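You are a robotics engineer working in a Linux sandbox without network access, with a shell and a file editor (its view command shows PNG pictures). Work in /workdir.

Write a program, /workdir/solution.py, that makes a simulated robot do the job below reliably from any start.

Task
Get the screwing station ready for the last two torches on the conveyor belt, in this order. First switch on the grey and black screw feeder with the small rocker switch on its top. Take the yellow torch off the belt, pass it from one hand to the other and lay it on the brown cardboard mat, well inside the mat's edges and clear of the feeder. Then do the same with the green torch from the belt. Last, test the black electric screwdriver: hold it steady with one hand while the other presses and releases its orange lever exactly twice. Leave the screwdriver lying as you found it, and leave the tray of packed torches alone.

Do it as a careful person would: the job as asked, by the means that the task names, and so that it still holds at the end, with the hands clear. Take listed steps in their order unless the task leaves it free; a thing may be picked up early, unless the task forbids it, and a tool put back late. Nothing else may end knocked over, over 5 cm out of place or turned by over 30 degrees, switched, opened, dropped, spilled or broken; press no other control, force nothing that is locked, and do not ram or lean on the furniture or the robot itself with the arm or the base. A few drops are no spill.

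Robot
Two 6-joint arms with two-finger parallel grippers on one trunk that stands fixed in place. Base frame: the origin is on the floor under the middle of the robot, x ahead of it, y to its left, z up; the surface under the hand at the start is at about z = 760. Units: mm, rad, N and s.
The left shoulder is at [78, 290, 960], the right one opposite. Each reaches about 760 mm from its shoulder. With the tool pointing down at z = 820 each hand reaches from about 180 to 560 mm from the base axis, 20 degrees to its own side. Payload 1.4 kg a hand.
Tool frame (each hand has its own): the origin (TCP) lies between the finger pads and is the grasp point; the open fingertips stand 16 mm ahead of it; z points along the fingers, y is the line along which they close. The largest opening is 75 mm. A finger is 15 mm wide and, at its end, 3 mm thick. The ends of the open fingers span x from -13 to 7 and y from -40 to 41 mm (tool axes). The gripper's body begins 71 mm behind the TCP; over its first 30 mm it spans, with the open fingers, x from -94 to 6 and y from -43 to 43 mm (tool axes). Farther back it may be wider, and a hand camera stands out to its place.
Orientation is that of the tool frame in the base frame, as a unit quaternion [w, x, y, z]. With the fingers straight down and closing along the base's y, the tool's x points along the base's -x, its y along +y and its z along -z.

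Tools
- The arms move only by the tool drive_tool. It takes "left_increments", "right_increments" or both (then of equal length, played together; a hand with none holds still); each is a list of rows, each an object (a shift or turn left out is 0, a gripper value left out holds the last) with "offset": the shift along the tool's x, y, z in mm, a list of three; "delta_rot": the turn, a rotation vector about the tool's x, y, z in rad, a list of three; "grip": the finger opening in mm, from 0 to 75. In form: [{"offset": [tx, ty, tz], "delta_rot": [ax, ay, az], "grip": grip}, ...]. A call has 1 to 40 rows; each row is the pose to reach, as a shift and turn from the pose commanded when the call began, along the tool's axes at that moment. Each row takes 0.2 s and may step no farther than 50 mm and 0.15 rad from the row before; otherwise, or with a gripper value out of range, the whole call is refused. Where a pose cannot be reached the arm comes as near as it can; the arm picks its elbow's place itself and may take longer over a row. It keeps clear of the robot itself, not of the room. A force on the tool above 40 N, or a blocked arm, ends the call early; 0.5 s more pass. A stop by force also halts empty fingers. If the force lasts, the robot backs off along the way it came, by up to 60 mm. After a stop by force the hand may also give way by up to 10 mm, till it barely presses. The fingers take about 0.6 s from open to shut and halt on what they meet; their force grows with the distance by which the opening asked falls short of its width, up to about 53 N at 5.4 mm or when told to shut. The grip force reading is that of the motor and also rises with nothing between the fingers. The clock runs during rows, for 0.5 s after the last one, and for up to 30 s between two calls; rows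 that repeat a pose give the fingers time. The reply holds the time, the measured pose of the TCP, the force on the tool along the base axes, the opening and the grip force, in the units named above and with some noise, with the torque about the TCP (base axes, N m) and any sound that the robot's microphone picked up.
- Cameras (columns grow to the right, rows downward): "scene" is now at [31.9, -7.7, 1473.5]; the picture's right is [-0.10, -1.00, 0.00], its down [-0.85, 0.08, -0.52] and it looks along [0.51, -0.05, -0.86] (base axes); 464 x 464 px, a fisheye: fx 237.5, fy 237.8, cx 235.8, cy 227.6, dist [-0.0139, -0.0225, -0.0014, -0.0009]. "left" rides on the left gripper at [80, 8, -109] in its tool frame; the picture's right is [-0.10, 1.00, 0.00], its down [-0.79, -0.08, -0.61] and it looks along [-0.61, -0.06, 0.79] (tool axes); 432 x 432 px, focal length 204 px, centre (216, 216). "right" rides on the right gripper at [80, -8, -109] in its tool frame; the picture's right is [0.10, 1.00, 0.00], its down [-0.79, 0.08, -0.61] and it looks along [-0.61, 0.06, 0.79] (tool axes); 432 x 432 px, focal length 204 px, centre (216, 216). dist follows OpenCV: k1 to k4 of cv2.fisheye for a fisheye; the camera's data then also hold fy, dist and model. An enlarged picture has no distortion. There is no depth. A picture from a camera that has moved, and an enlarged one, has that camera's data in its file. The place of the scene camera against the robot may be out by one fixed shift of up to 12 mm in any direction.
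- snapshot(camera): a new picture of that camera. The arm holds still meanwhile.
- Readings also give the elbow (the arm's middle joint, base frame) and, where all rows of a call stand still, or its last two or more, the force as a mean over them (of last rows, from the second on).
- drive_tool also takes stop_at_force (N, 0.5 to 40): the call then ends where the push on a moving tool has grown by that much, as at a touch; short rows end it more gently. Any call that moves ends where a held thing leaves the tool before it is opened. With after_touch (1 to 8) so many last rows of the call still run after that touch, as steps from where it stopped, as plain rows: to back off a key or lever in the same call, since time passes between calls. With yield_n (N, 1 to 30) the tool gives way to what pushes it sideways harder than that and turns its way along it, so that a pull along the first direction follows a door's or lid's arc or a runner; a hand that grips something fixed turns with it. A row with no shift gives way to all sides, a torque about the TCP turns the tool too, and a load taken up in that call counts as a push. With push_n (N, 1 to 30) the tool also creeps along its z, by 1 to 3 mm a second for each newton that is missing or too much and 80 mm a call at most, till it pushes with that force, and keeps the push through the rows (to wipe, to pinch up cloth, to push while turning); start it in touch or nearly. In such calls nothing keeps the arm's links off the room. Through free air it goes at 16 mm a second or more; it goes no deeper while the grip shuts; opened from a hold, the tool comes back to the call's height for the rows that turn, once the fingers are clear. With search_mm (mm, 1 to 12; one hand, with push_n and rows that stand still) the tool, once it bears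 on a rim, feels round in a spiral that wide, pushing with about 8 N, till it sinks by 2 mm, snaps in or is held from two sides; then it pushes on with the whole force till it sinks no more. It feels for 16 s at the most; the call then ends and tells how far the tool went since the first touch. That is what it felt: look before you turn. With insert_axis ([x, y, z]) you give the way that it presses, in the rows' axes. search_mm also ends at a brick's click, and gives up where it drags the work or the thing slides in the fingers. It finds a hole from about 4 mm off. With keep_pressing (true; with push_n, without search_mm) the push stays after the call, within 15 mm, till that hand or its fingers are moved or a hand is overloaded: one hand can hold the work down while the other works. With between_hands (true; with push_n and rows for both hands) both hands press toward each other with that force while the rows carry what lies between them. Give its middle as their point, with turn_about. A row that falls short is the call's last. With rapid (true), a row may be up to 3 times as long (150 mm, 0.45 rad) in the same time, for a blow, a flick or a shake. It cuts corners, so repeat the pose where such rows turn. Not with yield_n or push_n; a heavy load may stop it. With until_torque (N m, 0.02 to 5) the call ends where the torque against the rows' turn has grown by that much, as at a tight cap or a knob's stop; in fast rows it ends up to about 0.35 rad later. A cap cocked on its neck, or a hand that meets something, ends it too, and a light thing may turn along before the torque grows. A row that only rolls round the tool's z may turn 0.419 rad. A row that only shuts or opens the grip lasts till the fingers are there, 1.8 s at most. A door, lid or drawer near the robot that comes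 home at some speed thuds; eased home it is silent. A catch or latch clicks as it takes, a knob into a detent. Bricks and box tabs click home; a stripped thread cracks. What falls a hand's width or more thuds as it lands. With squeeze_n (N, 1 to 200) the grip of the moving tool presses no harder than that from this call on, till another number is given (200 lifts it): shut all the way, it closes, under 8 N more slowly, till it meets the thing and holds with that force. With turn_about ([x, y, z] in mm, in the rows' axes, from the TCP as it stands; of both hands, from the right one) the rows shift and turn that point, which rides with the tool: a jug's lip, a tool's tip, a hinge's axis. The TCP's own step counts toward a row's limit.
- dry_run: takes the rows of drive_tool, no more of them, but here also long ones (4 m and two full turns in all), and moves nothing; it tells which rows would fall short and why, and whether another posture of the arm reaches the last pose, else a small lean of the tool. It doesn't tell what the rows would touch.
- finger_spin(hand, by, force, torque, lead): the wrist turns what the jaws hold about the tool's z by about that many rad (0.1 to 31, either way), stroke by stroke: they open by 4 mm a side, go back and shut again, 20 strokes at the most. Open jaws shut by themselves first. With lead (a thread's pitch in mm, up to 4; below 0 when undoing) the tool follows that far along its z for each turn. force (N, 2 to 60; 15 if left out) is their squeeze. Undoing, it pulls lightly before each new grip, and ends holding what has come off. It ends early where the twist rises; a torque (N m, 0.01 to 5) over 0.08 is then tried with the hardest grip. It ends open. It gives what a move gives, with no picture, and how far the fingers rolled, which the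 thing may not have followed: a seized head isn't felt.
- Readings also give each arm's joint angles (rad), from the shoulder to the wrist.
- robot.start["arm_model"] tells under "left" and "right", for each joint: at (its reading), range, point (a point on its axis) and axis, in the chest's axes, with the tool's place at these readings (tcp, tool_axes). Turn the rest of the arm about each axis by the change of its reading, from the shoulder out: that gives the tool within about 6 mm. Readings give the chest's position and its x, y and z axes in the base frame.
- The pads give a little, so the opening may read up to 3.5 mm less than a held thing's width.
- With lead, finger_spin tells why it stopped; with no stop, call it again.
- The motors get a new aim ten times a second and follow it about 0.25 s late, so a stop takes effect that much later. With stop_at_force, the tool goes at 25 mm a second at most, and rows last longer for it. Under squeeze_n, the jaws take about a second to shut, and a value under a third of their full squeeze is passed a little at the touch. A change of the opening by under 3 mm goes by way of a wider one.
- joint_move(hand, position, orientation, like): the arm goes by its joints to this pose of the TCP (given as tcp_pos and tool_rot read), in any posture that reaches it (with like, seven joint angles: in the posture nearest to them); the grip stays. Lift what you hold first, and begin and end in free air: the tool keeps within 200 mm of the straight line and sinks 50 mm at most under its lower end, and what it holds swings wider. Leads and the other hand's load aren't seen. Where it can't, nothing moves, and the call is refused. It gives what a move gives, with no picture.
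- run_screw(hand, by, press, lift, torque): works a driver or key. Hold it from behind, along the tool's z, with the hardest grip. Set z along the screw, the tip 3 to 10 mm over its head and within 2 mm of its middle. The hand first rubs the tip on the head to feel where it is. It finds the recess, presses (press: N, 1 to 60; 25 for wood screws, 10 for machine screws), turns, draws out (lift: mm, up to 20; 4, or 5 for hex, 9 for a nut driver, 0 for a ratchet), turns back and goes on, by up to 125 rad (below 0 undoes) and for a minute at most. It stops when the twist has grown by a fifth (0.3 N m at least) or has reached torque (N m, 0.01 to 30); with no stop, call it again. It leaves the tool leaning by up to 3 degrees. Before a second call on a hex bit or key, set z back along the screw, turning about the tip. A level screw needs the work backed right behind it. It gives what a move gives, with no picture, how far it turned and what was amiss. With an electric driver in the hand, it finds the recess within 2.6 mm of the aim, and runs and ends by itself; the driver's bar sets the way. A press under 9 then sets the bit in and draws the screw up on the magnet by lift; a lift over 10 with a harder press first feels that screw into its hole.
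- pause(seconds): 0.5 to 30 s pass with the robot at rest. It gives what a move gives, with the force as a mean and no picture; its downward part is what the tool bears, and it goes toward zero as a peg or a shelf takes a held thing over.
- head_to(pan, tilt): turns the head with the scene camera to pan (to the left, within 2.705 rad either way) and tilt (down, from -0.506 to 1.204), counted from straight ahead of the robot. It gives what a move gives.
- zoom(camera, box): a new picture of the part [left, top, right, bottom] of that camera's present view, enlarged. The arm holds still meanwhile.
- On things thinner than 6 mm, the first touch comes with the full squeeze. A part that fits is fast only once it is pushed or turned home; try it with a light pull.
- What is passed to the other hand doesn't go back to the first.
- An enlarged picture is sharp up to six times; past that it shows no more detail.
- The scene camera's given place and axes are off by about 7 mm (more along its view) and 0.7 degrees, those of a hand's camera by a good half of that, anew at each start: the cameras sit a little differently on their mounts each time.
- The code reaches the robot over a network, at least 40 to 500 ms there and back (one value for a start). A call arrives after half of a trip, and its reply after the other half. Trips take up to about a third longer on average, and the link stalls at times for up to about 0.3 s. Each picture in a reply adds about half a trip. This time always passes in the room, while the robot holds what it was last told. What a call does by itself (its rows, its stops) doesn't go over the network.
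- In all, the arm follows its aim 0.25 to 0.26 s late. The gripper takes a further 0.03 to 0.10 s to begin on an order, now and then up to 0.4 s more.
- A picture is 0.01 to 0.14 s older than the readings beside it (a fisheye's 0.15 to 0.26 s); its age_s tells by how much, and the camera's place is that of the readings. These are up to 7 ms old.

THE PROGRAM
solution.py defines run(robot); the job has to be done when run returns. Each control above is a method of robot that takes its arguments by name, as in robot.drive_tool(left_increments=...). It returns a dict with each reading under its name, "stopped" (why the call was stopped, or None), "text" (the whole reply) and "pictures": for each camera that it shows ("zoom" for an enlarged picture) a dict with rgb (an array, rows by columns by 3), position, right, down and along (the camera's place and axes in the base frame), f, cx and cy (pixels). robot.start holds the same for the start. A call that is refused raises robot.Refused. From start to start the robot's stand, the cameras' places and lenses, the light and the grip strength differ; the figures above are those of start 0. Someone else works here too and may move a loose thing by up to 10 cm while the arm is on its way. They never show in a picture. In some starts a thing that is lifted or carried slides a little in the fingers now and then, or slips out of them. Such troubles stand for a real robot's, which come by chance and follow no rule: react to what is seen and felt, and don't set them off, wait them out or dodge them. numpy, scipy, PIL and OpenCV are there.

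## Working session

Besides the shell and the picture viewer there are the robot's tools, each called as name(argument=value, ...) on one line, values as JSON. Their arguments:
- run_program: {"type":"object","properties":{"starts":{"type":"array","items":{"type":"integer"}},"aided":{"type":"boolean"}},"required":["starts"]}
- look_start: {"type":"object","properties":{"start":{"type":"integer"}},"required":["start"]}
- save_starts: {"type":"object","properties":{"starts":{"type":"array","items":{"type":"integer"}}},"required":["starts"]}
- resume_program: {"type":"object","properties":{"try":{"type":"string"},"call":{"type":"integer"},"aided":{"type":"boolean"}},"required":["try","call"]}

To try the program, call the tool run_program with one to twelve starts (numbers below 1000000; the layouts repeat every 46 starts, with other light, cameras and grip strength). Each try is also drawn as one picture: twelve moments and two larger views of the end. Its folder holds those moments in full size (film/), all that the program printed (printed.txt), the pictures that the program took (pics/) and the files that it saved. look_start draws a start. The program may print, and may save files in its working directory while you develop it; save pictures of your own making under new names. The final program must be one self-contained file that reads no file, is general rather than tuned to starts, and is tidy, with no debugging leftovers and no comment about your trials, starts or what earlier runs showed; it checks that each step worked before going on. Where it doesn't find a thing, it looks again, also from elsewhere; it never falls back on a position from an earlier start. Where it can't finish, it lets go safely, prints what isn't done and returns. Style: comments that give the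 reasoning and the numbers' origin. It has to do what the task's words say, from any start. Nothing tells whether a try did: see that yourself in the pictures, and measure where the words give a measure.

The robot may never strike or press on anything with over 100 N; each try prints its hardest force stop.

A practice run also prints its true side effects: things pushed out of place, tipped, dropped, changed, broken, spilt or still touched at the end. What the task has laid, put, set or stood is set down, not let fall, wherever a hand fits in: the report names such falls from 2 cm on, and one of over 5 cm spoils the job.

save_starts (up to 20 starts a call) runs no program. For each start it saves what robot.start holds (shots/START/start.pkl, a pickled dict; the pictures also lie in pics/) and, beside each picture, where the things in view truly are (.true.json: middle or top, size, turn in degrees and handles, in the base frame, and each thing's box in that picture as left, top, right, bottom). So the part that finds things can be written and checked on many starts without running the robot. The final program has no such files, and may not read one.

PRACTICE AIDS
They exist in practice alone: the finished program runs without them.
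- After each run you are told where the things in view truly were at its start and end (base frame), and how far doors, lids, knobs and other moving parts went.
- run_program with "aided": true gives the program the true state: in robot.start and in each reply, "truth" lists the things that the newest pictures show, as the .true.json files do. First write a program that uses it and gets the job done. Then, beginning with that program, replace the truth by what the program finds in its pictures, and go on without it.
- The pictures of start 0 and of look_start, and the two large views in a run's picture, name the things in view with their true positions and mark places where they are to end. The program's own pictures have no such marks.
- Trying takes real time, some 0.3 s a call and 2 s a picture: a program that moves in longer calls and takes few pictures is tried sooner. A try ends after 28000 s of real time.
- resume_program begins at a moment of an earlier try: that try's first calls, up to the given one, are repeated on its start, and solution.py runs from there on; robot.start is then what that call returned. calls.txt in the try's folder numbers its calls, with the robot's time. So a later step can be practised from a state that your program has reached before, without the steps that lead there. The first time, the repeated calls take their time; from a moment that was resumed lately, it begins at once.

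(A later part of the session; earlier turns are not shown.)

View /workdir/pics/m1.png

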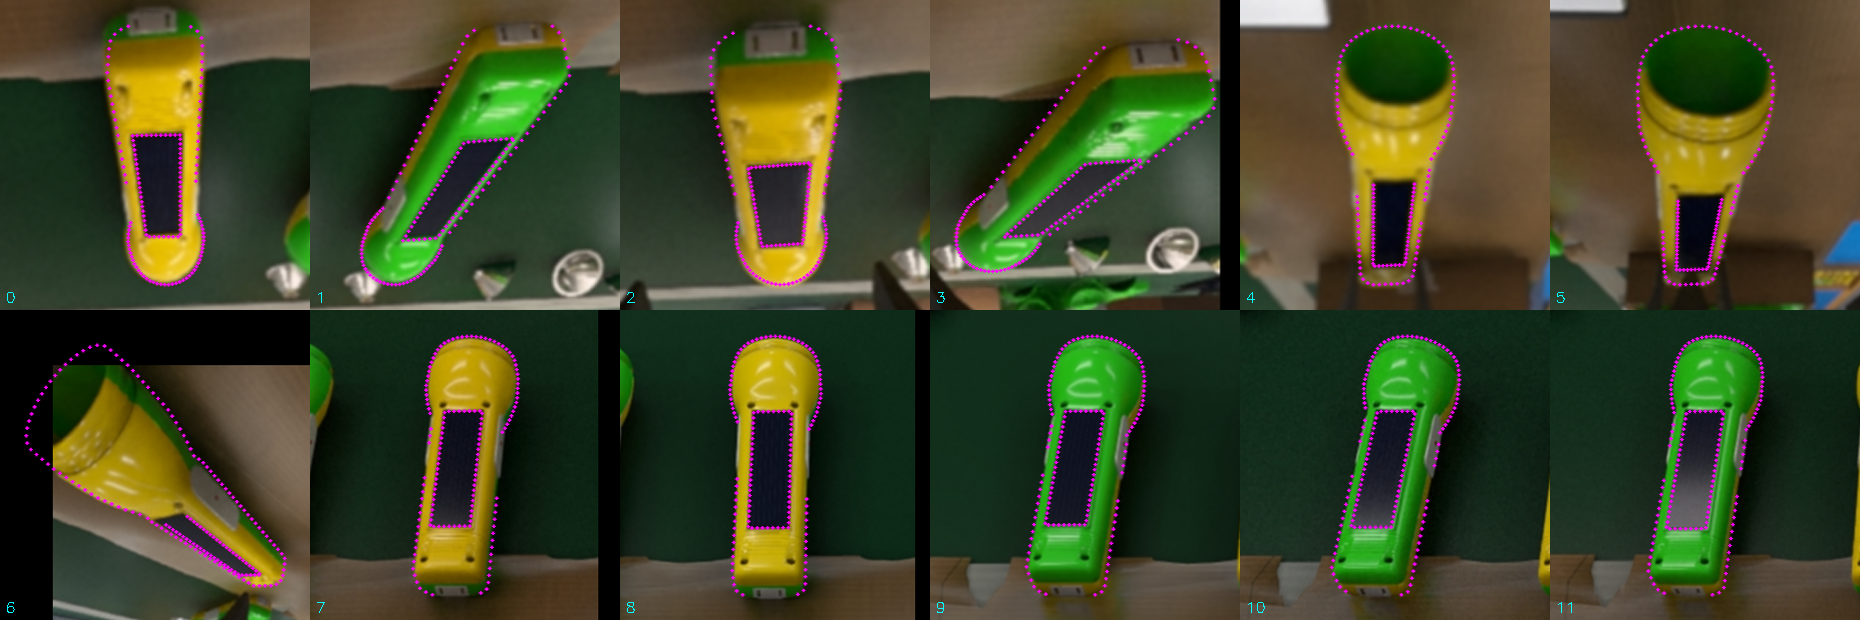

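```bash
cd /workdir && ls -la . src dev runs && cat src/p1_geom.py src/p2_pic.py
```

```text
.:
total 40
drwxr-xr-x  8 agent agent 4096 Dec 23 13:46 .
drwxr-xr-x 22 root  root  4096 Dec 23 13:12 ..
drwxr-xr-x  2 agent agent 4096 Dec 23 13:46 dev
drwxr-xr-x  2 agent agent 4096 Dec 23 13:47 pics
drwxr-xr-x 12 agent agent 4096 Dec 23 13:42 runs
drwxr-xr-x 48 agent agent 4096 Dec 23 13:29 shots
-rw-r--r--  1 agent agent 6911 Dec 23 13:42 solution.py
drwxr-xr-x  2 agent agent 4096 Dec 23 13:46 src
drwxr-xr-x  3 agent agent 4096 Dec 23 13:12 start0

dev:
total 72
drwxr-xr-x 2 agent agent 4096 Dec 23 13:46 .
drwxr-xr-x 8 agent agent 4096 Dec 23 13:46 ..
-rw-r--r-- 1 agent agent  661 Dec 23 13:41 col.py
-rw-r--r-- 1 agent agent 1123 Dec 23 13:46 common.py
-rw-r--r-- 1 agent agent 1486 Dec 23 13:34 e1.py
-rw-r--r-- 1 agent agent  814 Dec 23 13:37 e2.py
-rw-r--r-- 1 agent agent 3346 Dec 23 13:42 e3.py
-rw-r--r-- 1 agent agent 2705 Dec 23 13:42 ik2.py
-rw-r--r-- 1 agent agent 2725 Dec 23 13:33 kin.py
-rw-r--r-- 1 agent agent 3565 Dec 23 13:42 lib0.py
-rw-r--r-- 1 agent agent  658 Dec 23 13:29 mont.py
-rw-r--r-- 1 agent agent 1555 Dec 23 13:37 ov.py
-rw-r--r-- 1 agent agent 3929 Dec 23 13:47 shape.py
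-rw-r--r-- 1 agent agent  460 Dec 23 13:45 show.py
-rw-r--r-- 1 agent agent 1082 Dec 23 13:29 summ.py
-rw-r--r-- 1 agent agent  529 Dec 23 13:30 summ2.py
-rw-r--r-- 1 agent agent 1264 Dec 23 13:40 tips.py
-rw-r--r-- 1 agent agent 1204 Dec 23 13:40 tips2.py

runs:
total 48
drwxr-xr-x 12 agent agent 4096 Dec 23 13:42 .
drwxr-xr-x  8 agent agent 4096 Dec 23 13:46 ..
drwxr-xr-x  3 agent agent 4096 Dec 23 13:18 002_start1
drwxr-xr-x  4 agent agent 4096 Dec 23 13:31 005_start0
drwxr-xr-x  4 agent agent 4096 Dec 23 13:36 006_start0
drwxr-xr-x  4 agent agent 4096 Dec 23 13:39 007_start0
drwxr-xr-x  4 agent agent 4096 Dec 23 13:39 007_start1
drwxr-xr-x  4 agent agent 4096 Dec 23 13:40 007_start2
drwxr-xr-x  4 agent agent 4096 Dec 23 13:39 007_start3
drwxr-xr-x  4 agent agent 4096 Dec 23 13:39 007_start4
drwxr-xr-x  4 agent agent 4096 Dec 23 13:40 007_start5
drwxr-xr-x  4 agent agent 4096 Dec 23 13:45 008_start4

src:
total 20
drwxr-xr-x 2 agent agent 4096 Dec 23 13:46 .
drwxr-xr-x 8 agent agent 4096 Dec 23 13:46 ..
-rw-r--r-- 1 agent agent 1696 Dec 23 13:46 p1_geom.py
-rw-r--r-- 1 agent agent 7160 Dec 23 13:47 p2_pic.py
import itertools

import cv2
import numpy as np
from scipy.ndimage import binary_fill_holes, map_coordinates
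from scipy.spatial.transform import Rotation

BENCH_Z = 760.0  # given with the task; belt and mat lie within 2 mm of it
UP = np.array([0.0, 0.0, 1.0])


class Trouble(Exception):
    """A step did not work; the caller may look again and repeat it."""


# ---------------------------------------------------------------- geometry
# A pose is a 4 x 4 matrix. Lengths are in mm, angles in degrees.

def unit(v):
    return np.asarray(v, float) / np.linalg.norm(v)


def shift(x=0.0, y=0.0, z=0.0):
    pose = np.eye(4)
    pose[:3, 3] = x, y, z
    return pose


def twist(offset, rotvec):
    pose = shift(*offset)
    pose[:3, :3] = cv2.Rodrigues(np.asarray(rotvec, float))[0]
    return pose


def turn(axis, degrees):
    return twist((0, 0, 0), np.eye(3)["xyz".index(axis)] * np.radians(degrees))


def rotvec(pose):
    return Rotation.from_matrix(pose[:3, :3]).as_rotvec()


def inv(pose):
    return np.linalg.inv(pose)


def apply(pose, points):
    return np.asarray(points, float) @ pose[:3, :3].T + pose[:3, 3]


def heading(v):
    return np.degrees(np.arctan2(v[1], v[0]))


def gap(a, b):
    """Distance and angle between two poses."""
    step = inv(a) @ b
    return np.linalg.norm(step[:3, 3]), np.degrees(np.linalg.norm(rotvec(step)))


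def between(a, b, mm, degrees):
    """Poses after a up to b, no farther apart than mm and degrees."""
    step = inv(a) @ b
    distance, angle = gap(a, b)
    n = max(1, int(np.ceil(max(distance / mm, angle / degrees))))
    axis = rotvec(step)
    return [a @ twist(step[:3, 3] * i / n, axis * i / n) for i in range(1, n + 1)]


# ---------------------------------------------------------------- pictures

class Picture:
    """A picture with its camera; mount corrects the camera's place in its own axes."""

    def __init__(self, data, mount=(0, 0, 0)):
        self.rgb = cv2.GaussianBlur(data["rgb"].astype(np.float32), (0, 0), 0.7)
        self.size = np.array(self.rgb.shape[1::-1])
        pose = shift(*data["position"])
        pose[:3, :3] = np.transpose([data["right"], data["down"], data["along"]])
        self.pose = pose @ shift(*mount)
        self.eye = self.pose[:3, 3]
        self.f = data["f"]
        self.centre = np.array([data["cx"], data["cy"]]) - 0.5  # as array indices
        self.dist = data.get("dist")

    def depth(self, points):
        return (np.asarray(points) - self.eye) @ self.pose[:3, 2]

    def project(self, points):
        p = apply(inv(self.pose), points)
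        if self.dist is None:
            return self.centre + self.f * p[..., :2] / np.maximum(p[..., 2:], 5)
        r = np.linalg.norm(p[..., :2], axis=-1, keepdims=True) + 1e-9
        t = np.arctan2(r, p[..., 2:])
        t = t * np.polyval([*self.dist[::-1], 1], t * t)
        return self.centre + self.f * t * p[..., :2] / r

    def rays(self, pixels):
        """Rays of depth 1 through pixels of a picture without distortion."""
        xy = (np.asarray(pixels, float) - self.centre) / self.f
        return xy @ self.pose[:3, :2].T + self.pose[:3, 2]

    def at_height(self, pixels, z):
        rays = self.rays(pixels)
        return self.eye + rays * (z - self.eye[2]) / rays[..., 2:]

    def sample(self, field, pixels):
        return map_coordinates(field, [pixels[..., 1], pixels[..., 0]], order=1, mode="nearest")

    def shows(self, pixels, border=2):
        return np.all((pixels >= border) & (pixels < self.size - 1 - border), axis=-1)

    def plastic(self):
        """High on both torch colours, which lack blue; the ratio keeps it high in shade."""
        g, b = self.rgb[..., 1], self.rgb[..., 2]
        return 0.3 * (g - b) + 130 * np.clip((g - b) / (g + 10), 0.3, 1)

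    def redness(self):
        """Red minus green: over 80 on the lever and the rocker's mark, under 45 on the mat."""
        return self.rgb[..., 0] - self.rgb[..., 1]

    def torch_masks(self):
        """Red over green is about 1.15 on yellow, 0.3 on green, 1.5 on the mat."""
        r, g, b = np.moveaxis(self.rgb, 2, 0)
        vivid = (g - b > 55) & (g - b > 0.5 * g)
        return {"yellow": vivid & (r > 0.75 * g) & (r < 1.4 * g), "green": vivid & (r <= 0.75 * g)}

    def warm_masks(self):
        """Orange has clearly more green than blue in it; the rocker's red has not."""
        r, g, b = np.moveaxis(self.rgb, 2, 0)
        warm = (r - g > 50) & (r > 1.55 * g)
        red = g - b < 0.15 * (r - g)
        return {"red": warm & red, "orange": warm & ~red & (r - g > 65) & (r > 1.7 * g)}


def blobs(mask, least=4):
    """The pixels (column, row) of each connected patch, largest first."""
    count, labels, stats, _ = cv2.connectedComponentsWithStats(mask.astype(np.uint8))
    order = sorted(range(1, count), key=lambda i: -stats[i, 4])
    return [np.argwhere(labels == i)[:, ::-1] for i in order if stats[i, 4] >= least]


class Hull:
    """The outline of a convex part in a picture."""

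    def __init__(self, pic, pose, points):
        pixels = pic.project(apply(pose, points))
        order = cv2.convexHull(pixels.astype(np.float32), returnPoints=False).ravel()
        self.points, self.pixels = points[order], pixels[order]
        self.depths = np.maximum(pic.depth(apply(pose, self.points)), 5)
        sides = np.roll(self.pixels, -1, 0) - self.pixels
        self.lengths = np.linalg.norm(sides, axis=1) + 1e-9
        self.normals = sides[:, ::-1] * (1, -1) / self.lengths[:, None]

    def covers(self, pixels, margin=0.0):
        return (pixels @ self.normals.T - np.sum(self.pixels * self.normals, 1)).max(1) < margin

    def edge(self, count):
        """Points of the part evenly spread over its outline, and the outward normals."""
        ends = np.cumsum(self.lengths)
        along = (np.arange(count) + 0.5) / count * ends[-1]
        i = np.searchsorted(ends, along)
        j = (i + 1) % len(ends)
        t = 1 - (ends[i] - along) / self.lengths[i]
        t = t * self.depths[i] / (t * self.depths[i] + (1 - t) * self.depths[j])
        return self.points[i] + t[:, None] * (self.points[j] - self.points[i]), self.normals[i]

    def paint(self, canvas, value):
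        cv2.fillConvexPoly(canvas, np.round(self.pixels).astype(np.int32), value)


def find_edges(pic, field, pixels, normals, span):
    """How far along each normal the field falls most steeply, and how steeply."""
    steps = np.arange(-span - 2, span + 2.1, 0.5)
    profile = pic.sample(field, pixels[:, None] + steps[:, None] * normals[:, None])
    fall, steps = profile[:, :-4] - profile[:, 4:], steps[2:-2]
    best = 1 + np.argmax((fall * np.exp(-0.5 * (steps / span) ** 2))[:, 1:-1], axis=1)
    before, peak, after = (fall[np.arange(len(best)), best + k] for k in (-1, 0, 1))
    fine = 0.25 * (after - before) / np.maximum(2 * peak - before - after, 1e-3)
    return steps[best] + np.clip(fine, -0.5, 0.5), peak


def fit_outline(pic, field, outline, pose, spread, spans, contrast=12.0):
    """Move a model until its outline lies on the edges of a colour field.

    outline(pose) gives points of the model and the picture directions in which the
    field falls there. spread tells how far the starting pose may be off (mm along and
    degrees about the model's axes); it settles what the picture leaves open. The search
    narrows through spans (pixels). Gives the pose and the share of the outline found.
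    """
    first = pose
    stiffness = 1 / np.r_[spread[:3], np.radians(spread[3:])] ** 2
    for span in spans:
        points, normals = outline(pose)
        if len(points) < 12:
            return pose, 0.0
        pixels = pic.project(apply(pose, points))
        offsets, falls = find_edges(pic, field, pixels, normals, span)
        goals = pixels + offsets[:, None] * normals
        trust = np.clip(falls / contrast - 0.5, 0, 1) * pic.shows(goals)
        motions = [*np.eye(3), *(np.cross(axis, points) / 100 for axis in np.eye(3))]
        for _ in range(4):
            pixels = pic.project(apply(pose, points))
            miss = np.sum((goals - pixels) * normals, 1)
            slopes = np.transpose([np.sum((pic.project(apply(pose, points + 0.1 * m)) - pixels)
                                          * normals, 1) for m in motions]) * np.repeat([10, 1000], 3)
            # Neighbouring edge points share their errors: they count as 30 in all.
            weights = trust / (1 + (miss / max(0.3 * span, 0.8)) ** 2) ** 2 * 30 / len(points)
            back = inv(pose) @ first
            step = np.linalg.solve(
                slopes.T @ (weights[:, None] * slopes) + np.diag(stiffness),
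                slopes.T @ (weights * miss) + stiffness * np.r_[back[:3, 3], rotvec(back)])
            pose = pose @ twist(step[:3], step[3:])
    return pose, float(np.mean((np.abs(miss) < 0.6 * spans[-1]) & (trust > 0.5)))
```

```bash
cd /workdir && cat dev/common.py dev/lib0.py dev/e3.py dev/ik2.py dev/shape.py dev/show.py
```

```text
import sys,pickle,glob
sys.path.insert(0,'/workdir/dev')
from mont import mont
for f in sorted(glob.glob('/workdir/src/p*.py')): exec(compile(open(f).read(),f,'exec'))
np.set_printoptions(precision=1,suppress=True,linewidth=170)
def rpose(r,h):
    q=r[h+'_tool_rot']; T=shift(*r[h+'_tcp_pos']); T[:3,:3]=Rotation.from_quat([*q[1:],q[0]]).as_matrix(); return T
def fmt(T): return f"{T[:3,3]} ypr {Rotation.from_matrix(T[:3,:3]).as_euler('ZYX',degrees=True)}"
def draw(pic,pts,W=464,txt='',crop=None):
    k=W/pic.size[0]; im=pic.rgb[...,::-1]; o=np.zeros(2)
    if crop is not None:
        uv=pic.project(np.vstack(pts)); c=(uv.max(0)+uv.min(0))/2; h=min(np.ptp(uv,axis=0).max()/2*crop,pic.size[0]/2); o=c-h; k=W/(2*h)
    im=cv2.warpAffine(im,np.array([[k,0,-o[0]*k],[0,k,-o[1]*k]]),(W,W),flags=cv2.INTER_CUBIC).clip(0,255).astype(np.uint8).copy()
    for P,col in zip(pts,[(255,0,255),(255,255,0),(0,0,255),(255,255,255)]):
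        if len(P):
            for u in (pic.project(P)-o)*k: cv2.circle(im,tuple(np.round(u*16).astype(int)),20,col,-1,cv2.LINE_AA,4)
    cv2.putText(im,txt,(5,W-8),0,0.5,(255,255,0)); return im
import numpy as np, cv2, pickle
from scipy.spatial.transform import Rotation as Rot
np.set_printoptions(precision=1,suppress=True,linewidth=170)
DOWN=np.diag([-1.,1,-1])
def ori(yaw=0,pitch=0,roll=0,side=0):
    return Rot.from_euler('z',yaw,degrees=True).as_matrix()@Rot.from_euler('y',-pitch,degrees=True).as_matrix()@Rot.from_euler('x',side,degrees=True).as_matrix()@DOWN@Rot.from_euler('z',roll,degrees=True).as_matrix()
def project(c,P):
    d=(np.atleast_2d(P)-c['position'])@np.array([c['right'],c['down'],c['along']]).T
    if c.get('model')=='fisheye':
        r=np.hypot(d[:,0],d[:,1])+1e-9; t=np.arctan2(r,d[:,2]); k=c['dist']
        td=t*(1+k[0]*t**2+k[1]*t**4+k[2]*t**6+k[3]*t**8)
        return np.c_[c['cx']+c['f']*td*d[:,0]/r,c['cy']+c['fy']*td*d[:,1]/r]
    return np.c_[c['cx']+c['f']*d[:,0]/d[:,2],c['cy']+c['f']*d[:,1]/d[:,2]]
class B:
    def __init__(s,robot):
        s.robot=robot; s.r=robot.start; s.log=[]; s.cmd={}; s.truth={}; s.scene=robot.start.get('pictures',{}).get('scene'); s.note(robot.start)
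    def note(s,r):
        if 'left_tcp_pos' in r: s.r=r
        n=0
        for t in r.get('truth') or []:
            k=t['name']
            if k=='unscrewed torch': k+=str(n); n+=1
            s.truth[k]=t
        return r
    def pose(s,h):
        q=s.r[h+'_tool_rot']
        return np.array(s.r[h+'_tcp_pos']),Rot.from_quat([*q[1:],q[0]]).as_matrix()
    def extra(s,r):
        std=('t:','left_','right_','chest','head pan','left joints allow','right joints allow')
        return [l for l in r['text'].split('\n') if not l.startswith(std)]
    def go(s,tg,grip={},step=30,hold=0,**kw):
        n=1; D={}
        for h,(p,R) in tg.items():
            p0,R0=s.cmd.get(h) or s.pose(h)
            s.cmd[h]=(np.array(p,float),R)
            D[h]=(R0.T@(np.array(p)-p0),Rot.from_matrix(R0.T@R).as_rotvec())
            n=max(n,int(np.ceil(max(np.linalg.norm(D[h][0])/step,np.linalg.norm(D[h][1])/0.12))))
        a={}
        for h,(d,w) in D.items():
            rows=[{'offset':(d*(i+1)/n).tolist(),'delta_rot':(w*(i+1)/n).tolist()} for i in range(n)]
            if h in grip: rows[0]['grip']=grip[h]
            a[h+'_increments']=rows+[rows[-1]]*hold
        r=s.note(s.robot.drive_tool(**a,**kw))
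        for h,(p,R) in tg.items():
            p1,R1=s.pose(h)
            if r['stopped'] or 'out of reach' in r['text']: s.cmd[h]=(p1,R1)
            print(r['t'],h,'at',p1,'err',p1-p,np.degrees(Rot.from_matrix(R1@R.T).as_rotvec()),'F',r[h+'_wrist_force'],r[h+'_opening'],r[h+'_gripper_force'],r['stopped'],s.extra(r))
        return r
    def grip(s,h,g,**kw):
        r=s.note(s.robot.drive_tool(**{h+'_increments':[{'grip':g}]},**kw))
        print(r['t'],h,'grip',s.pose(h)[0],'F',r[h+'_wrist_force'],r[h+'_opening'],r[h+'_gripper_force'],r['stopped'],s.extra(r))
    def keep(s,tag,c):
        s.log.append(dict(tag=tag,pic=c,r={k:v for k,v in s.r.items() if k not in('pictures','truth')},truth=dict(s.truth)))
        return c
    def snap(s,cam,tag=''):
        r=s.note(s.robot.snapshot(camera=cam)); c=r['pictures'][cam]
        if cam=='scene': s.scene=c
        return s.keep(cam+' '+tag,c)
    def zoom(s,cam,box,tag=''):
        r=s.note(s.robot.zoom(camera=cam,box=[int(round(b)) for b in box]))
        return s.keep(cam+' zoom '+tag,r['pictures']['zoom'])
    def szoom(s,P,half,tag=''):
        u,v=project(s.scene,P)[0]; h=half/np.linalg.norm(np.array(P)-s.scene['position'])*s.scene['f']
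        return s.zoom('scene',[u-h,v-h,u+h,v+h],tag)
    def save(s):
        pickle.dump(s.log,open('log.pkl','wb'))
def run(robot):
    b=B(robot)
    try:
        b.note(robot.head_to(pan=0.0,tilt=0.95)); b.snap('scene')
        M=np.array(b.truth['taped cardboard mat']['top']); S=M+[136,-277,142]; T=M+[218,-20,20]
        R=ori(0,55)
        b.go({'left':([440,330,1020],R),'right':([440,-380,1020],R)})
        b.zoom('left',[126,110,306,290],'open'); b.zoom('right',[126,110,306,290],'open')
        R2=ori(0,28); tip=np.array([5.5,0,15.5]); P=S+[0,-4.5,4]-R2@tip
        b.go({'right':(P+[-10,0,50],R2)},grip={'right':0})
        b.go({'right':(P+[0,0,15],R2)},step=10,hold=2)
        b.snap('right','sw'); b.zoom('right',[180,140,252,212],'sw')
        b.go({'right':(P+[0,0,-15],R2)},step=3,stop_at_force=8)
        b.zoom('right',[180,140,252,212],'swtouch')
        b.go({'right':(P+[0,0,15],R2)},step=10,hold=2)
        b.zoom('right',[180,140,252,212],'swafter')
        b.go({'right':(P+[-10,0,70],R2)})
        b.go({'right':([330,-250,1000],ori(45,40))})
        b.szoom(S,80,'swafter')
        R=ori(0,40); G=T+[-55,0,0]
        b.go({'left':(G+[-40,0,120],R)}); b.snap('left','t120')
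        b.go({'left':(G+[-20,0,55],R)},step=15,hold=1); b.snap('left','t55')
        b.go({'left':(G,R)},step=8,hold=2); b.snap('left','t0')
        b.grip('left',0); b.snap('left','grip')
        b.go({'left':(G+[-20,0,70],R)},step=10); b.snap('left','lift')
        psi=80; u=np.array([np.cos(np.radians(psi)),np.sin(np.radians(psi)),0]); C=M+[-20,-40,90]
        b.go({'left':(C+55*u,ori(psi-180,40))},step=15,hold=1); b.snap('left','carry')
        Rr=ori(psi,40); H=C-15*u
        b.go({'right':(H-110*u+[0,0,120],Rr)}); b.snap('right','h120'); b.szoom(C,200,'h')
        b.go({'right':(H-40*u+[0,0,60],Rr)},step=15,hold=1); b.snap('right','h60')
        b.go({'right':(H,Rr)},step=5,hold=1,stop_at_force=10); b.snap('right','h0'); b.snap('left','h0'); b.szoom(C+[0,0,50],170,'h0')
        b.grip('right',0); b.grip('left',75)
        b.go({'left':(C+120*u+[0,0,90],ori(psi-180,40))},step=15); b.snap('right','held')
        b.go({'left':([400,330,1000],ori(-30,40))})
        Rr=ori(45,40); G=M+[-32,32,22]-[10,10,0]
        b.go({'right':(G+[0,0,30],Rr)},step=15,hold=1); b.snap('right','prelay')
        for z in range(24,-20,-6): b.go({'right':(G+[0,0,z],Rr)},step=3,hold=2)
        b.snap('right','lay')
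        b.go({'right':(G+[0,0,-6],Rr)},step=3,hold=2)
        b.grip('right',75); b.snap('right','laid')
        b.go({'right':(G+[-20,-20,90],Rr)},step=12); b.snap('right','laid')
        b.go({'right':(G+[-60,-100,180],Rr)})
        D=M+[-59,-313,20]; a=np.array([-.26,.97,0]); m=np.array([-.57,-.15,.81])
        Rr=Rot.from_rotvec(-np.radians(15)*a).as_matrix()@ori(80,38); P=D+23*m-5*a-Rr@tip
        b.go({'right':(P+[0,-50,130],Rr)})
        Rl=ori(-75,40); H=D+68*a+[0,0,4]
        b.go({'left':(H+50*a+[0,0,130],Rl)}); b.snap('left','d130')
        b.go({'left':(H+20*a+[0,0,55],Rl)},grip={'left':60},step=15,hold=1); b.snap('left','d55')
        b.go({'left':(H,Rl)},step=5,hold=2,stop_at_force=10); b.snap('left','d0')
        b.grip('left',0,squeeze_n=30); b.snap('left','dgrip')
        b.go({'right':(P+60*m-15*a,Rr)},step=15,hold=1); b.snap('right','l60')
        b.go({'right':(P+20*m,Rr)},step=10,hold=2); b.snap('right','l20'); b.zoom('right',[126,70,306,250],'l20'); b.szoom(D+[0,0,50],170,'l20')
    finally:
        b.save()
import numpy as np, pickle,sys
sys.path.insert(0,'dev')
from kin import load, ori
np.set_printoptions(precision=2,suppress=True,linewidth=150)
def unit(v): return v/np.linalg.norm(v)
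class Reach:
    def __init__(s,m,chest):
        j=[0,1,3,4,5,6]
        pt=np.array(m['point'])[j]+chest; ax=np.array(m['axis'])[j]
        s.range=np.array(m['range'])[j]
        p=np.array(m['tcp'])+chest; R=np.array(m['tool_axes']).T
        wrist=pt[5]+ax[5]*((pt[4]-pt[5])@ax[5])
        s.wrist=R.T@(wrist-p)
        s.base=np.r_[pt[0,:2],pt[1,2]]
        s.len=np.linalg.norm(np.diff([s.base,pt[1],pt[2],pt[3],wrist],axis=0),axis=1)
        s.sign=np.array([np.sign(ax[0,2]),1,1,1,np.sign(ax[4]@np.cross(ax[1],R[:,2])),np.sign(ax[5]@R[:,2])])
        s.zero=0
        s.zero=np.array(m['at'])[j]-s.solve(p,R)[0]
    def solve(s,p,R):
        w=p+R@s.wrist-s.base; az=np.arctan2(w[1],w[0])
        out=np.array([np.cos(az),np.sin(az),0]); n=np.array([-out[1],out[0],0]); z=R[:,2]
        dip=np.arctan2(-z[2],z@out)
        a0,a,b,c=s.len
        x=np.hypot(w[0],w[1])-a0-c*np.cos(dip); y=w[2]+c*np.sin(dip)
        d=np.hypot(x,y)
        bend=np.arccos(np.clip((d*d-a*a-b*b)/(2*a*b),-1,1))
        up=np.arctan2(-y,x)-np.arctan2(b*np.sin(bend),a+b*np.cos(bend))
        k=unit(np.cross(n,z))
        q=np.array([az,up,bend,dip-up-bend,-np.arcsin(z@n),np.arctan2(np.cross(k,R[:,0])@z,k@R[:,0])])
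        return q*s.sign+s.zero,a+b-d
d=pickle.load(open('/workdir/shots/0/start.pkl','rb'))
A={h:Reach(d['arm_model'][h],np.array(d['chest position'])) for h in('left','right')}
if __name__=='__main__':
    K=load()
    for h in A:
        print(A[h].len,A[h].sign,A[h].zero,A[h].wrist)
        for i in range(3):
            q=K[h].at+np.random.uniform(-.6,.6,6); print(A[h].solve(*K[h].fk(q))[0]-q)
    for M in ([385,170],[335,120],[385,70],[435,120]):
        M=np.r_[M,0.]; print('M',M)
        for psi in (60,75,90):
            u=np.array([np.cos(np.radians(psi)),np.sin(np.radians(psi)),0]); C=M+[-20,-40,840]
            print(' hand',psi,*A['left'].solve(C+55*u,ori(psi-180,40)),*A['right'].solve(C-15*u,ori(psi,40)))
        for psi in (0,20,45):
            u=np.array([np.cos(np.radians(psi)),np.sin(np.radians(psi)),0]); v=np.array([-u[1],u[0],0])
            print(' lay',psi,*A['right'].solve(M+[0,0,784]+45*v-15*u,ori(psi,40)),*A['right'].solve(M+[0,0,784]-45*v-15*u,ori(psi,40)))
        C=M+[-59,-313,782]; a=np.array([-.26,.97,0])
        print(' hold',*A['left'].solve(C+65*a,ori(-75,40)))
        from scipy.spatial.transform import Rotation as Rot
        for lean in(0,20,36): print(' press',lean,*A['right'].solve(C+[-15,-10,30],Rot.from_rotvec(-np.radians(lean)*a).as_matrix()@ori(105,40)))
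from common import *
def mount_of(e):
    h=e['tag'].split()[0]; pic=Picture(e['pic']); T=rpose(e['r'],h)
    g=pic.rgb.mean(2); m=g<0.6*np.median(g[200:260,180:260]); n,lab=cv2.connectedComponents(m.astype(np.uint8))
    A=[];b=[]
    for seed,y in(((340,20),-39.2),((340,411),39.2)):
        px=np.argwhere(lab==lab[seed])[:,::-1]; r=pic.rays(px)@T[:3,:3]; r/=r[:,2:]
        top=r[:,0].max(); d=unit([top,r[r[:,0]>top-0.012,1].mean(),1]); Pm=np.eye(3)-np.outer(d,d)
        A.append(Pm); b.append(Pm@[6,y,16])
    eye=np.linalg.lstsq(np.vstack(A),np.hstack(b))[0]
    return apply(inv(pic.pose)@T,eye)
def model(p):
    bw,bh,cr,s0,s1,pw,ph,r40,r50,r60,r84,tr,bw2,bh2=p
    a=np.linspace(0,2*np.pi,32,endpoint=False)+np.pi/32; c,s=np.cos(a),np.sin(a)
    def sec(x,w,h,r): return np.c_[np.full(32,x),np.sign(c)*(w-r)+r*c,np.sign(s)*(h-r)+r*s]
    body=np.vstack([sec(-84,bw-tr,bh-tr,cr),sec(-84+tr,bw,bh,cr),sec(32,bw2,bh2,cr)])
    head=np.vstack([sec(x,r,r,r) for x,r in((30,19),(40,r40),(50,r50),(60,r60),(66,27.5),(76,27.5),(84,r84))])
    panel=np.array([[x,y,ph] for x in(s0,s1) for y in(-pw,pw)])
    return body,head,panel
def outl(pic,m):
    def f(pose):
        b,h,pn=(Hull(pic,pose,x) for x in m); eye=apply(inv(pose),pic.eye); P=[];N=[]
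        for a,o in((b,h),(h,b)):
            p,n=a.edge(70); k=~o.covers(pic.project(apply(pose,p)),1)&~((p[:,0]<-60)&(abs(p[:,1])<12)&(p[:,2]<0))&~((abs(p[:,0]-12)<24)&(abs(p[:,2])<12)); P.append(p[k]);N.append(n[k])
        if eye[2]-20>0.15*np.linalg.norm(eye):
            p,n=pn.edge(60); k=~h.covers(pic.project(apply(pose,p)),2)|(eye[0]<60); P.append(p[k]);N.append(-n[k])
        return np.vstack(P),np.vstack(N)
    return f
if __name__=='__main__':
    V=[]
    L=pickle.load(open('runs/008_start4/log.pkl','rb')); ml,mr=mount_of(L[1]),mount_of(L[2]); print(ml,mr)
    for i in(8,9):
        for y in(100,220): V.append([Picture(L[i]['pic'],ml),shift(603,y,782)@turn('y',-3)])
    for i in(14,16): V.append([Picture(L[i]['pic'],mr),shift(366,78,832)@turn('z',-100)@turn('y',8)])
    V.append([Picture(L[24]['pic'],mr),shift(403,74,785)@turn('z',-110)@turn('y',-3)])
    for s in(0,2,3,5,1):
        e=[e for e in pickle.load(open(f'runs/007_start{s}/log.pkl','rb')) if 'torches' in e['tag']][0]
        pic=Picture(e['pic']); px=blobs(pic.torch_masks()['green' if s%2 else 'yellow'])[0]
        V.append([pic,shift(*pic.at_height((px.max(0)+px.min(0))/2,788))@shift(0,0,-6)@turn('y',-3)])
    p=np.array([20,19,9,-52,32,12,19,23,26,27.3,26.5,3,20,19.])
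    p0=p.copy()
    for it in range(14):
        J=[];r=[]
        for k,v in enumerate(V):
            pic=v[0]; f=outl(pic,model(p))
            v[1],q=fit_outline(pic,pic.plastic(),f,v[1],[15,15,15,6,6,6],[16,12,8,8,5,5,3] if it==0 else [4,3])
            if it==13: print(k,fmt(v[1]),round(q,2))
            P,N=f(v[1]); uv=pic.project(apply(v[1],P)); off,fall=find_edges(pic,pic.plastic(),uv,N,4)
            ok=(fall>12)&pic.shows(uv); G=(uv+off[:,None]*N)[ok]; isp=(np.abs(P[:,2]-p[6])<1e-6)[ok]
            def res(p,T):
                d=[(G@H.normals.T-np.sum(H.pixels*H.normals,1)).max(1) for H in(Hull(pic,T,x) for x in model(p))]
                return np.where(isp,d[2],np.minimum(d[0],d[1]))
            r0=res(p,v[1]); j=np.zeros((len(r0),len(p)+6*len(V)))
            for a in range(len(p)): j[:,a]=(res(p+0.1*np.eye(len(p))[a],v[1])-r0)/0.1
            for a in range(6): d=np.eye(6)[a]*0.1; j[:,len(p)+6*k+a]=(res(p,v[1]@twist(d[:3],d[3:]/100))-r0)/0.1
            w=1/np.sqrt(1+r0**2); J.append(j*w[:,None]); r.append(r0*w)
        J=np.vstack(J);r=np.hstack(r); d=np.linalg.solve(J.T@J+np.diag([3]*len(p)+[0.05]*6*len(V)),-J.T@r); p+=d[:len(p)]
        for k,v in enumerate(V): e=d[len(p)+6*k:][:6]; v[1]=v[1]@twist(e[:3],e[3:]/100)
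        it%3==1 and print(p,r.std())
    mont([draw(v[0],[apply(v[1],outl(v[0],model(p))(v[1])[0])],310,str(k),1.2) for k,v in enumerate(V)],'pics/m1.png',6)
import sys; sys.path.insert(0,'dev')
import pickle,cv2,numpy as np; from mont import mont
L=pickle.load(open(sys.argv[1]+'/log.pkl','rb')); W=int(sys.argv[2])
sel=[int(a) for a in sys.argv[3:]] or range(len(L))
ims=[]
for i in sel:
    im=cv2.resize(L[i]['pic']['rgb'][...,::-1],(W,W),interpolation=cv2.INTER_AREA if W<432 else cv2.INTER_CUBIC)
    cv2.putText(im,f"{i} {L[i]['tag']}",(5,W-8),0,0.5,(255,255,0)); ims.append(im)
mont(ims,'pics/m1.png',1860//W)
```

View /workdir/start0/pics/000_scene.png

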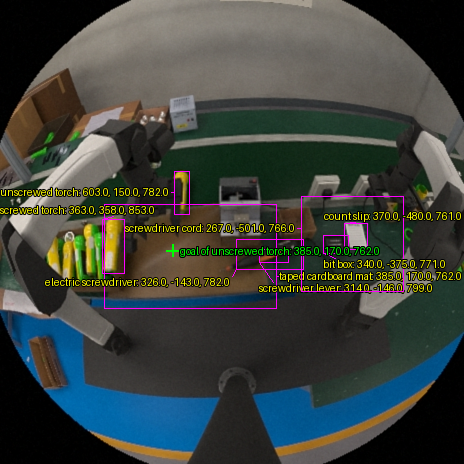

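```bash
cd /workdir && python3 dev/show.py runs/008_start4 310 3 4 5 6 8 9 10 12 14 16 17 19 20 24 25 26 27 28 29 30 31 32 && cat runs/008_start4/printed.txt | cut -c1-170 | tail -50
```

```text
4.2 left at [ 439.6  328.7 1024.3] err [-0.4 -1.3  4.3] [-0.2 -0.3  0. ] F [-0.7, -1.0, 1.5] 75.0 0.1 None []
4.2 right at [ 440.  -380.1 1018.7] err [ 0.  -0.1 -1.3] [-0.   0.5 -0.2] F [3.7, -2.2, 2.5] 75.0 0.0 None []
6.5 right at [ 507.3 -162.5  976.5] err [-1.3 -1.   2.2] [-0.1 -0.6  0.2] F [-8.1, -4.0, -3.8] 0.0 40.4 None []
8.3 right at [ 518.  -160.4  946. ] err [-0.6  1.1  6.7] [ 0.2 -0.5  0.1] F [-1.5, 1.6, 2.0] 0.0 40.3 None []
11.1 right at [ 516.3 -161.8  929.4] err [-2.3 -0.3 20.1] [-0.1 -0.2  0.1] F [-3.4, -1.3, -0.4] 0.0 40.5 stopped in row 11 (right hand): the force on the tool changed by 
12.5 right at [ 520.1 -160.8  940.8] err [1.5 0.7 1.5] [-0.  -0.2  0.1] F [-5.9, -2.0, -1.1] 0.0 40.7 None []
13.6 right at [ 510.5 -162.4  983.1] err [  1.9  -0.9 -11.2] [-0.5  1.3  0.2] F [-0.6, -0.3, -3.1] 0.0 41.2 None []
15.5 right at [ 336.  -248.9 1001.3] err [6.  1.1 1.3] [-0.1 -0.1 -0.3] F [1.6, 1.1, 2.8] 0.0 40.7 None []
17.9 left at [506.8  99.5 908.6] err [-1.2 -0.5  6.6] [-0.3 -0.7 -0.1] F [-7.8, 5.3, -1.1] 75.0 0.0 None []
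19.8 left at [529.2  97.7 847.9] err [ 1.2 -2.3 10.9] [-0.4 -0.5  0.5] F [-1.7, 0.9, 2.0] 75.0 0.0 None []
22.4 left at [545.2  98.2 788.7] err [-2.8 -1.8  6.7] [-0.1  0.   0.3] F [-4.5, 1.4, 1.7] 75.0 0.1 None []
24.1 left grip [546.4  97.5 790.3] F [-3.7, 1.2, 0.8] 40.1 56.7 None []
26.4 left at [523.9 101.3 843.7] err [-4.1  1.3 -8.3] [ 0.4  1.8 -0.2] F [6.9, -3.6, -2.9] 40.1 57.1 None []
30.2 left at [372.3 135.9 853.6] err [-2.3  1.7  1.6] [ 0.9 -0.1  0.4] F [-4.6, -0.7, -1.0] 39.8 56.4 None []
32.2 right at [345.9 -44.9 971.5] err [ 2.6 -1.8 -0.5] [ 0.1  0.4 -0.6] F [-5.2, -2.4, -2.4] 0.0 40.9 None []
34.5 right at [355.7  22.9 911.7] err [ 0.3 -2.9 -0.3] [0.1 0.7 0.1] F [-3.7, -3.2, -1.0] 0.0 41.2 None []
38.4 right at [363.9  62.1 858.5] err [ 1.5 -3.1  6.5] [ 0.3  0.4 -0.2] F [-2.9, -3.9, 2.9] 0.0 40.7 None []
39.6 right grip [363.9  62.2 858.5] F [-3.6, -3.8, 3.0] 0.0 40.7 None []
40.7 left grip [372.2 136.9 853.1] F [-1.8, 0.9, 0.0] 74.9 0.1 None []
42.9 left at [383.3 197.4 939.9] err [-2.5 -0.8 -2.1] [0.5 0.8 0.1] F [0.9, -1.0, -2.8] 74.9 0.0 None []
45.7 left at [ 398.8  326.9 1001.4] err [-1.2 -3.1  1.4] [-0.3  0.5 -0.3] F [3.5, -0.1, 1.3] 74.9 0.1 None []
47.6 right at [346.8 143.9 822.5] err [3.8 1.9 8.5] [ 1.2 -0.5  0.3] F [-5.3, -8.1, 3.5] 0.0 40.5 None []
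49.3 right at [347.1 144.9 822. ] err [ 4.1  2.9 14. ] [ 1.3 -0.6  0.3] F [-1.9, -3.6, 4.4] 0.0 40.5 None []
50.8 right at [345.3 145.4 811. ] err [2.3 3.4 9. ] [1.1 0.  0.3] F [-1.9, -1.6, 2.4] 0.0 40.3 None []
52.4 right at [345.1 144.9 803. ] err [2.1 2.9 7. ] [0.6 0.2 0.2] F [-0.7, -0.1, 1.9] 0.0 40.7 None []
53.9 right at [345.6 145.2 796.3] err [2.6 3.2 6.3] [0.6 0.2 0.2] F [-0.1, -1.0, 1.9] 0.0 40.7 None []
55.5 right at [345.6 145.4 791.3] err [2.6 3.4 7.3] [0.7 0.1 0.2] F [0.2, 0.5, 1.8] 0.0 40.4 None []
57.0 right at [345.5 146.1 789.9] err [ 2.5  4.1 11.9] [0.8 0.1 0.2] F [-0.7, -0.3, 4.7] 0.0 41.6 None []
58.6 right at [345.8 145.8 789.4] err [ 2.8  3.8 17.4] [0.8 0.  0.1] F [-2.2, -3.1, 8.2] 0.0 40.5 None []
60.2 right at [345.8 145.9 789. ] err [ 2.8  3.9 23. ] [0.8 0.  0.1] F [-2.9, -5.0, 10.7] 0.0 40.6 None []
62.2 right at [345.8 146.  789.8] err [ 2.8  4.  11.8] [0.8 0.  0.3] F [-0.1, -1.1, 5.6] 0.0 40.6 None []
63.5 right grip [348.7 146.8 790.8] F [-1.0, -2.0, 4.1] 74.4 0.1 None []
66.0 right at [327.  122.4 868.7] err [ 4.   0.4 -5.3] [-0.3  0.4 -0. ] F [1.3, 3.8, -1.3] 74.5 0.0 None []
67.6 right at [286.2  46.4 963.9] err [ 3.2  4.4 -0.1] [ 0.2  0.1 -0.4] F [2.1, 3.0, 0.1] 74.5 0.1 None []
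70.3 right at [ 309.1 -257.   941.7] err [-0.3  0.5 -3.4] [-0.3  0.4 -0.2] F [-3.2, 3.8, -1.1] 74.5 0.1 None []
73.9 left at [295.4 -76.  921.1] err [0.1 2.5 5.1] [-0.  -0.3  0.3] F [-3.9, 6.1, -1.5] 74.9 0.1 None []
75.9 left at [ 304.4 -109.   850.4] err [ 1.3 -1.4  9.4] [-0.3 -0.3 -0. ] F [-0.3, 0.7, 1.6] 59.9 0.1 None []
79.4 left at [ 308.4 -125.7  792.7] err [0.1 1.3 6.7] [-0.   0.  -0.1] F [-1.4, 2.9, 1.5] 59.9 0.0 None []
81.2 left grip [ 311.4 -127.2  793.7] F [-0.5, 1.0, 0.2] 33.7 27.7 None []
83.4 right at [ 282.4 -230.4  865.3] err [3.3 0.6 1.6] [ 0.4 -0.2  0. ] F [-0.5, -2.1, 1.1] 74.5 0.1 None []
85.4 right at [ 301.5 -209.5  833.7] err [3.5 1.  2.4] [ 0.5 -0.2  0.3] F [0.1, -2.0, 2.1] 74.5 0.1 None []
```

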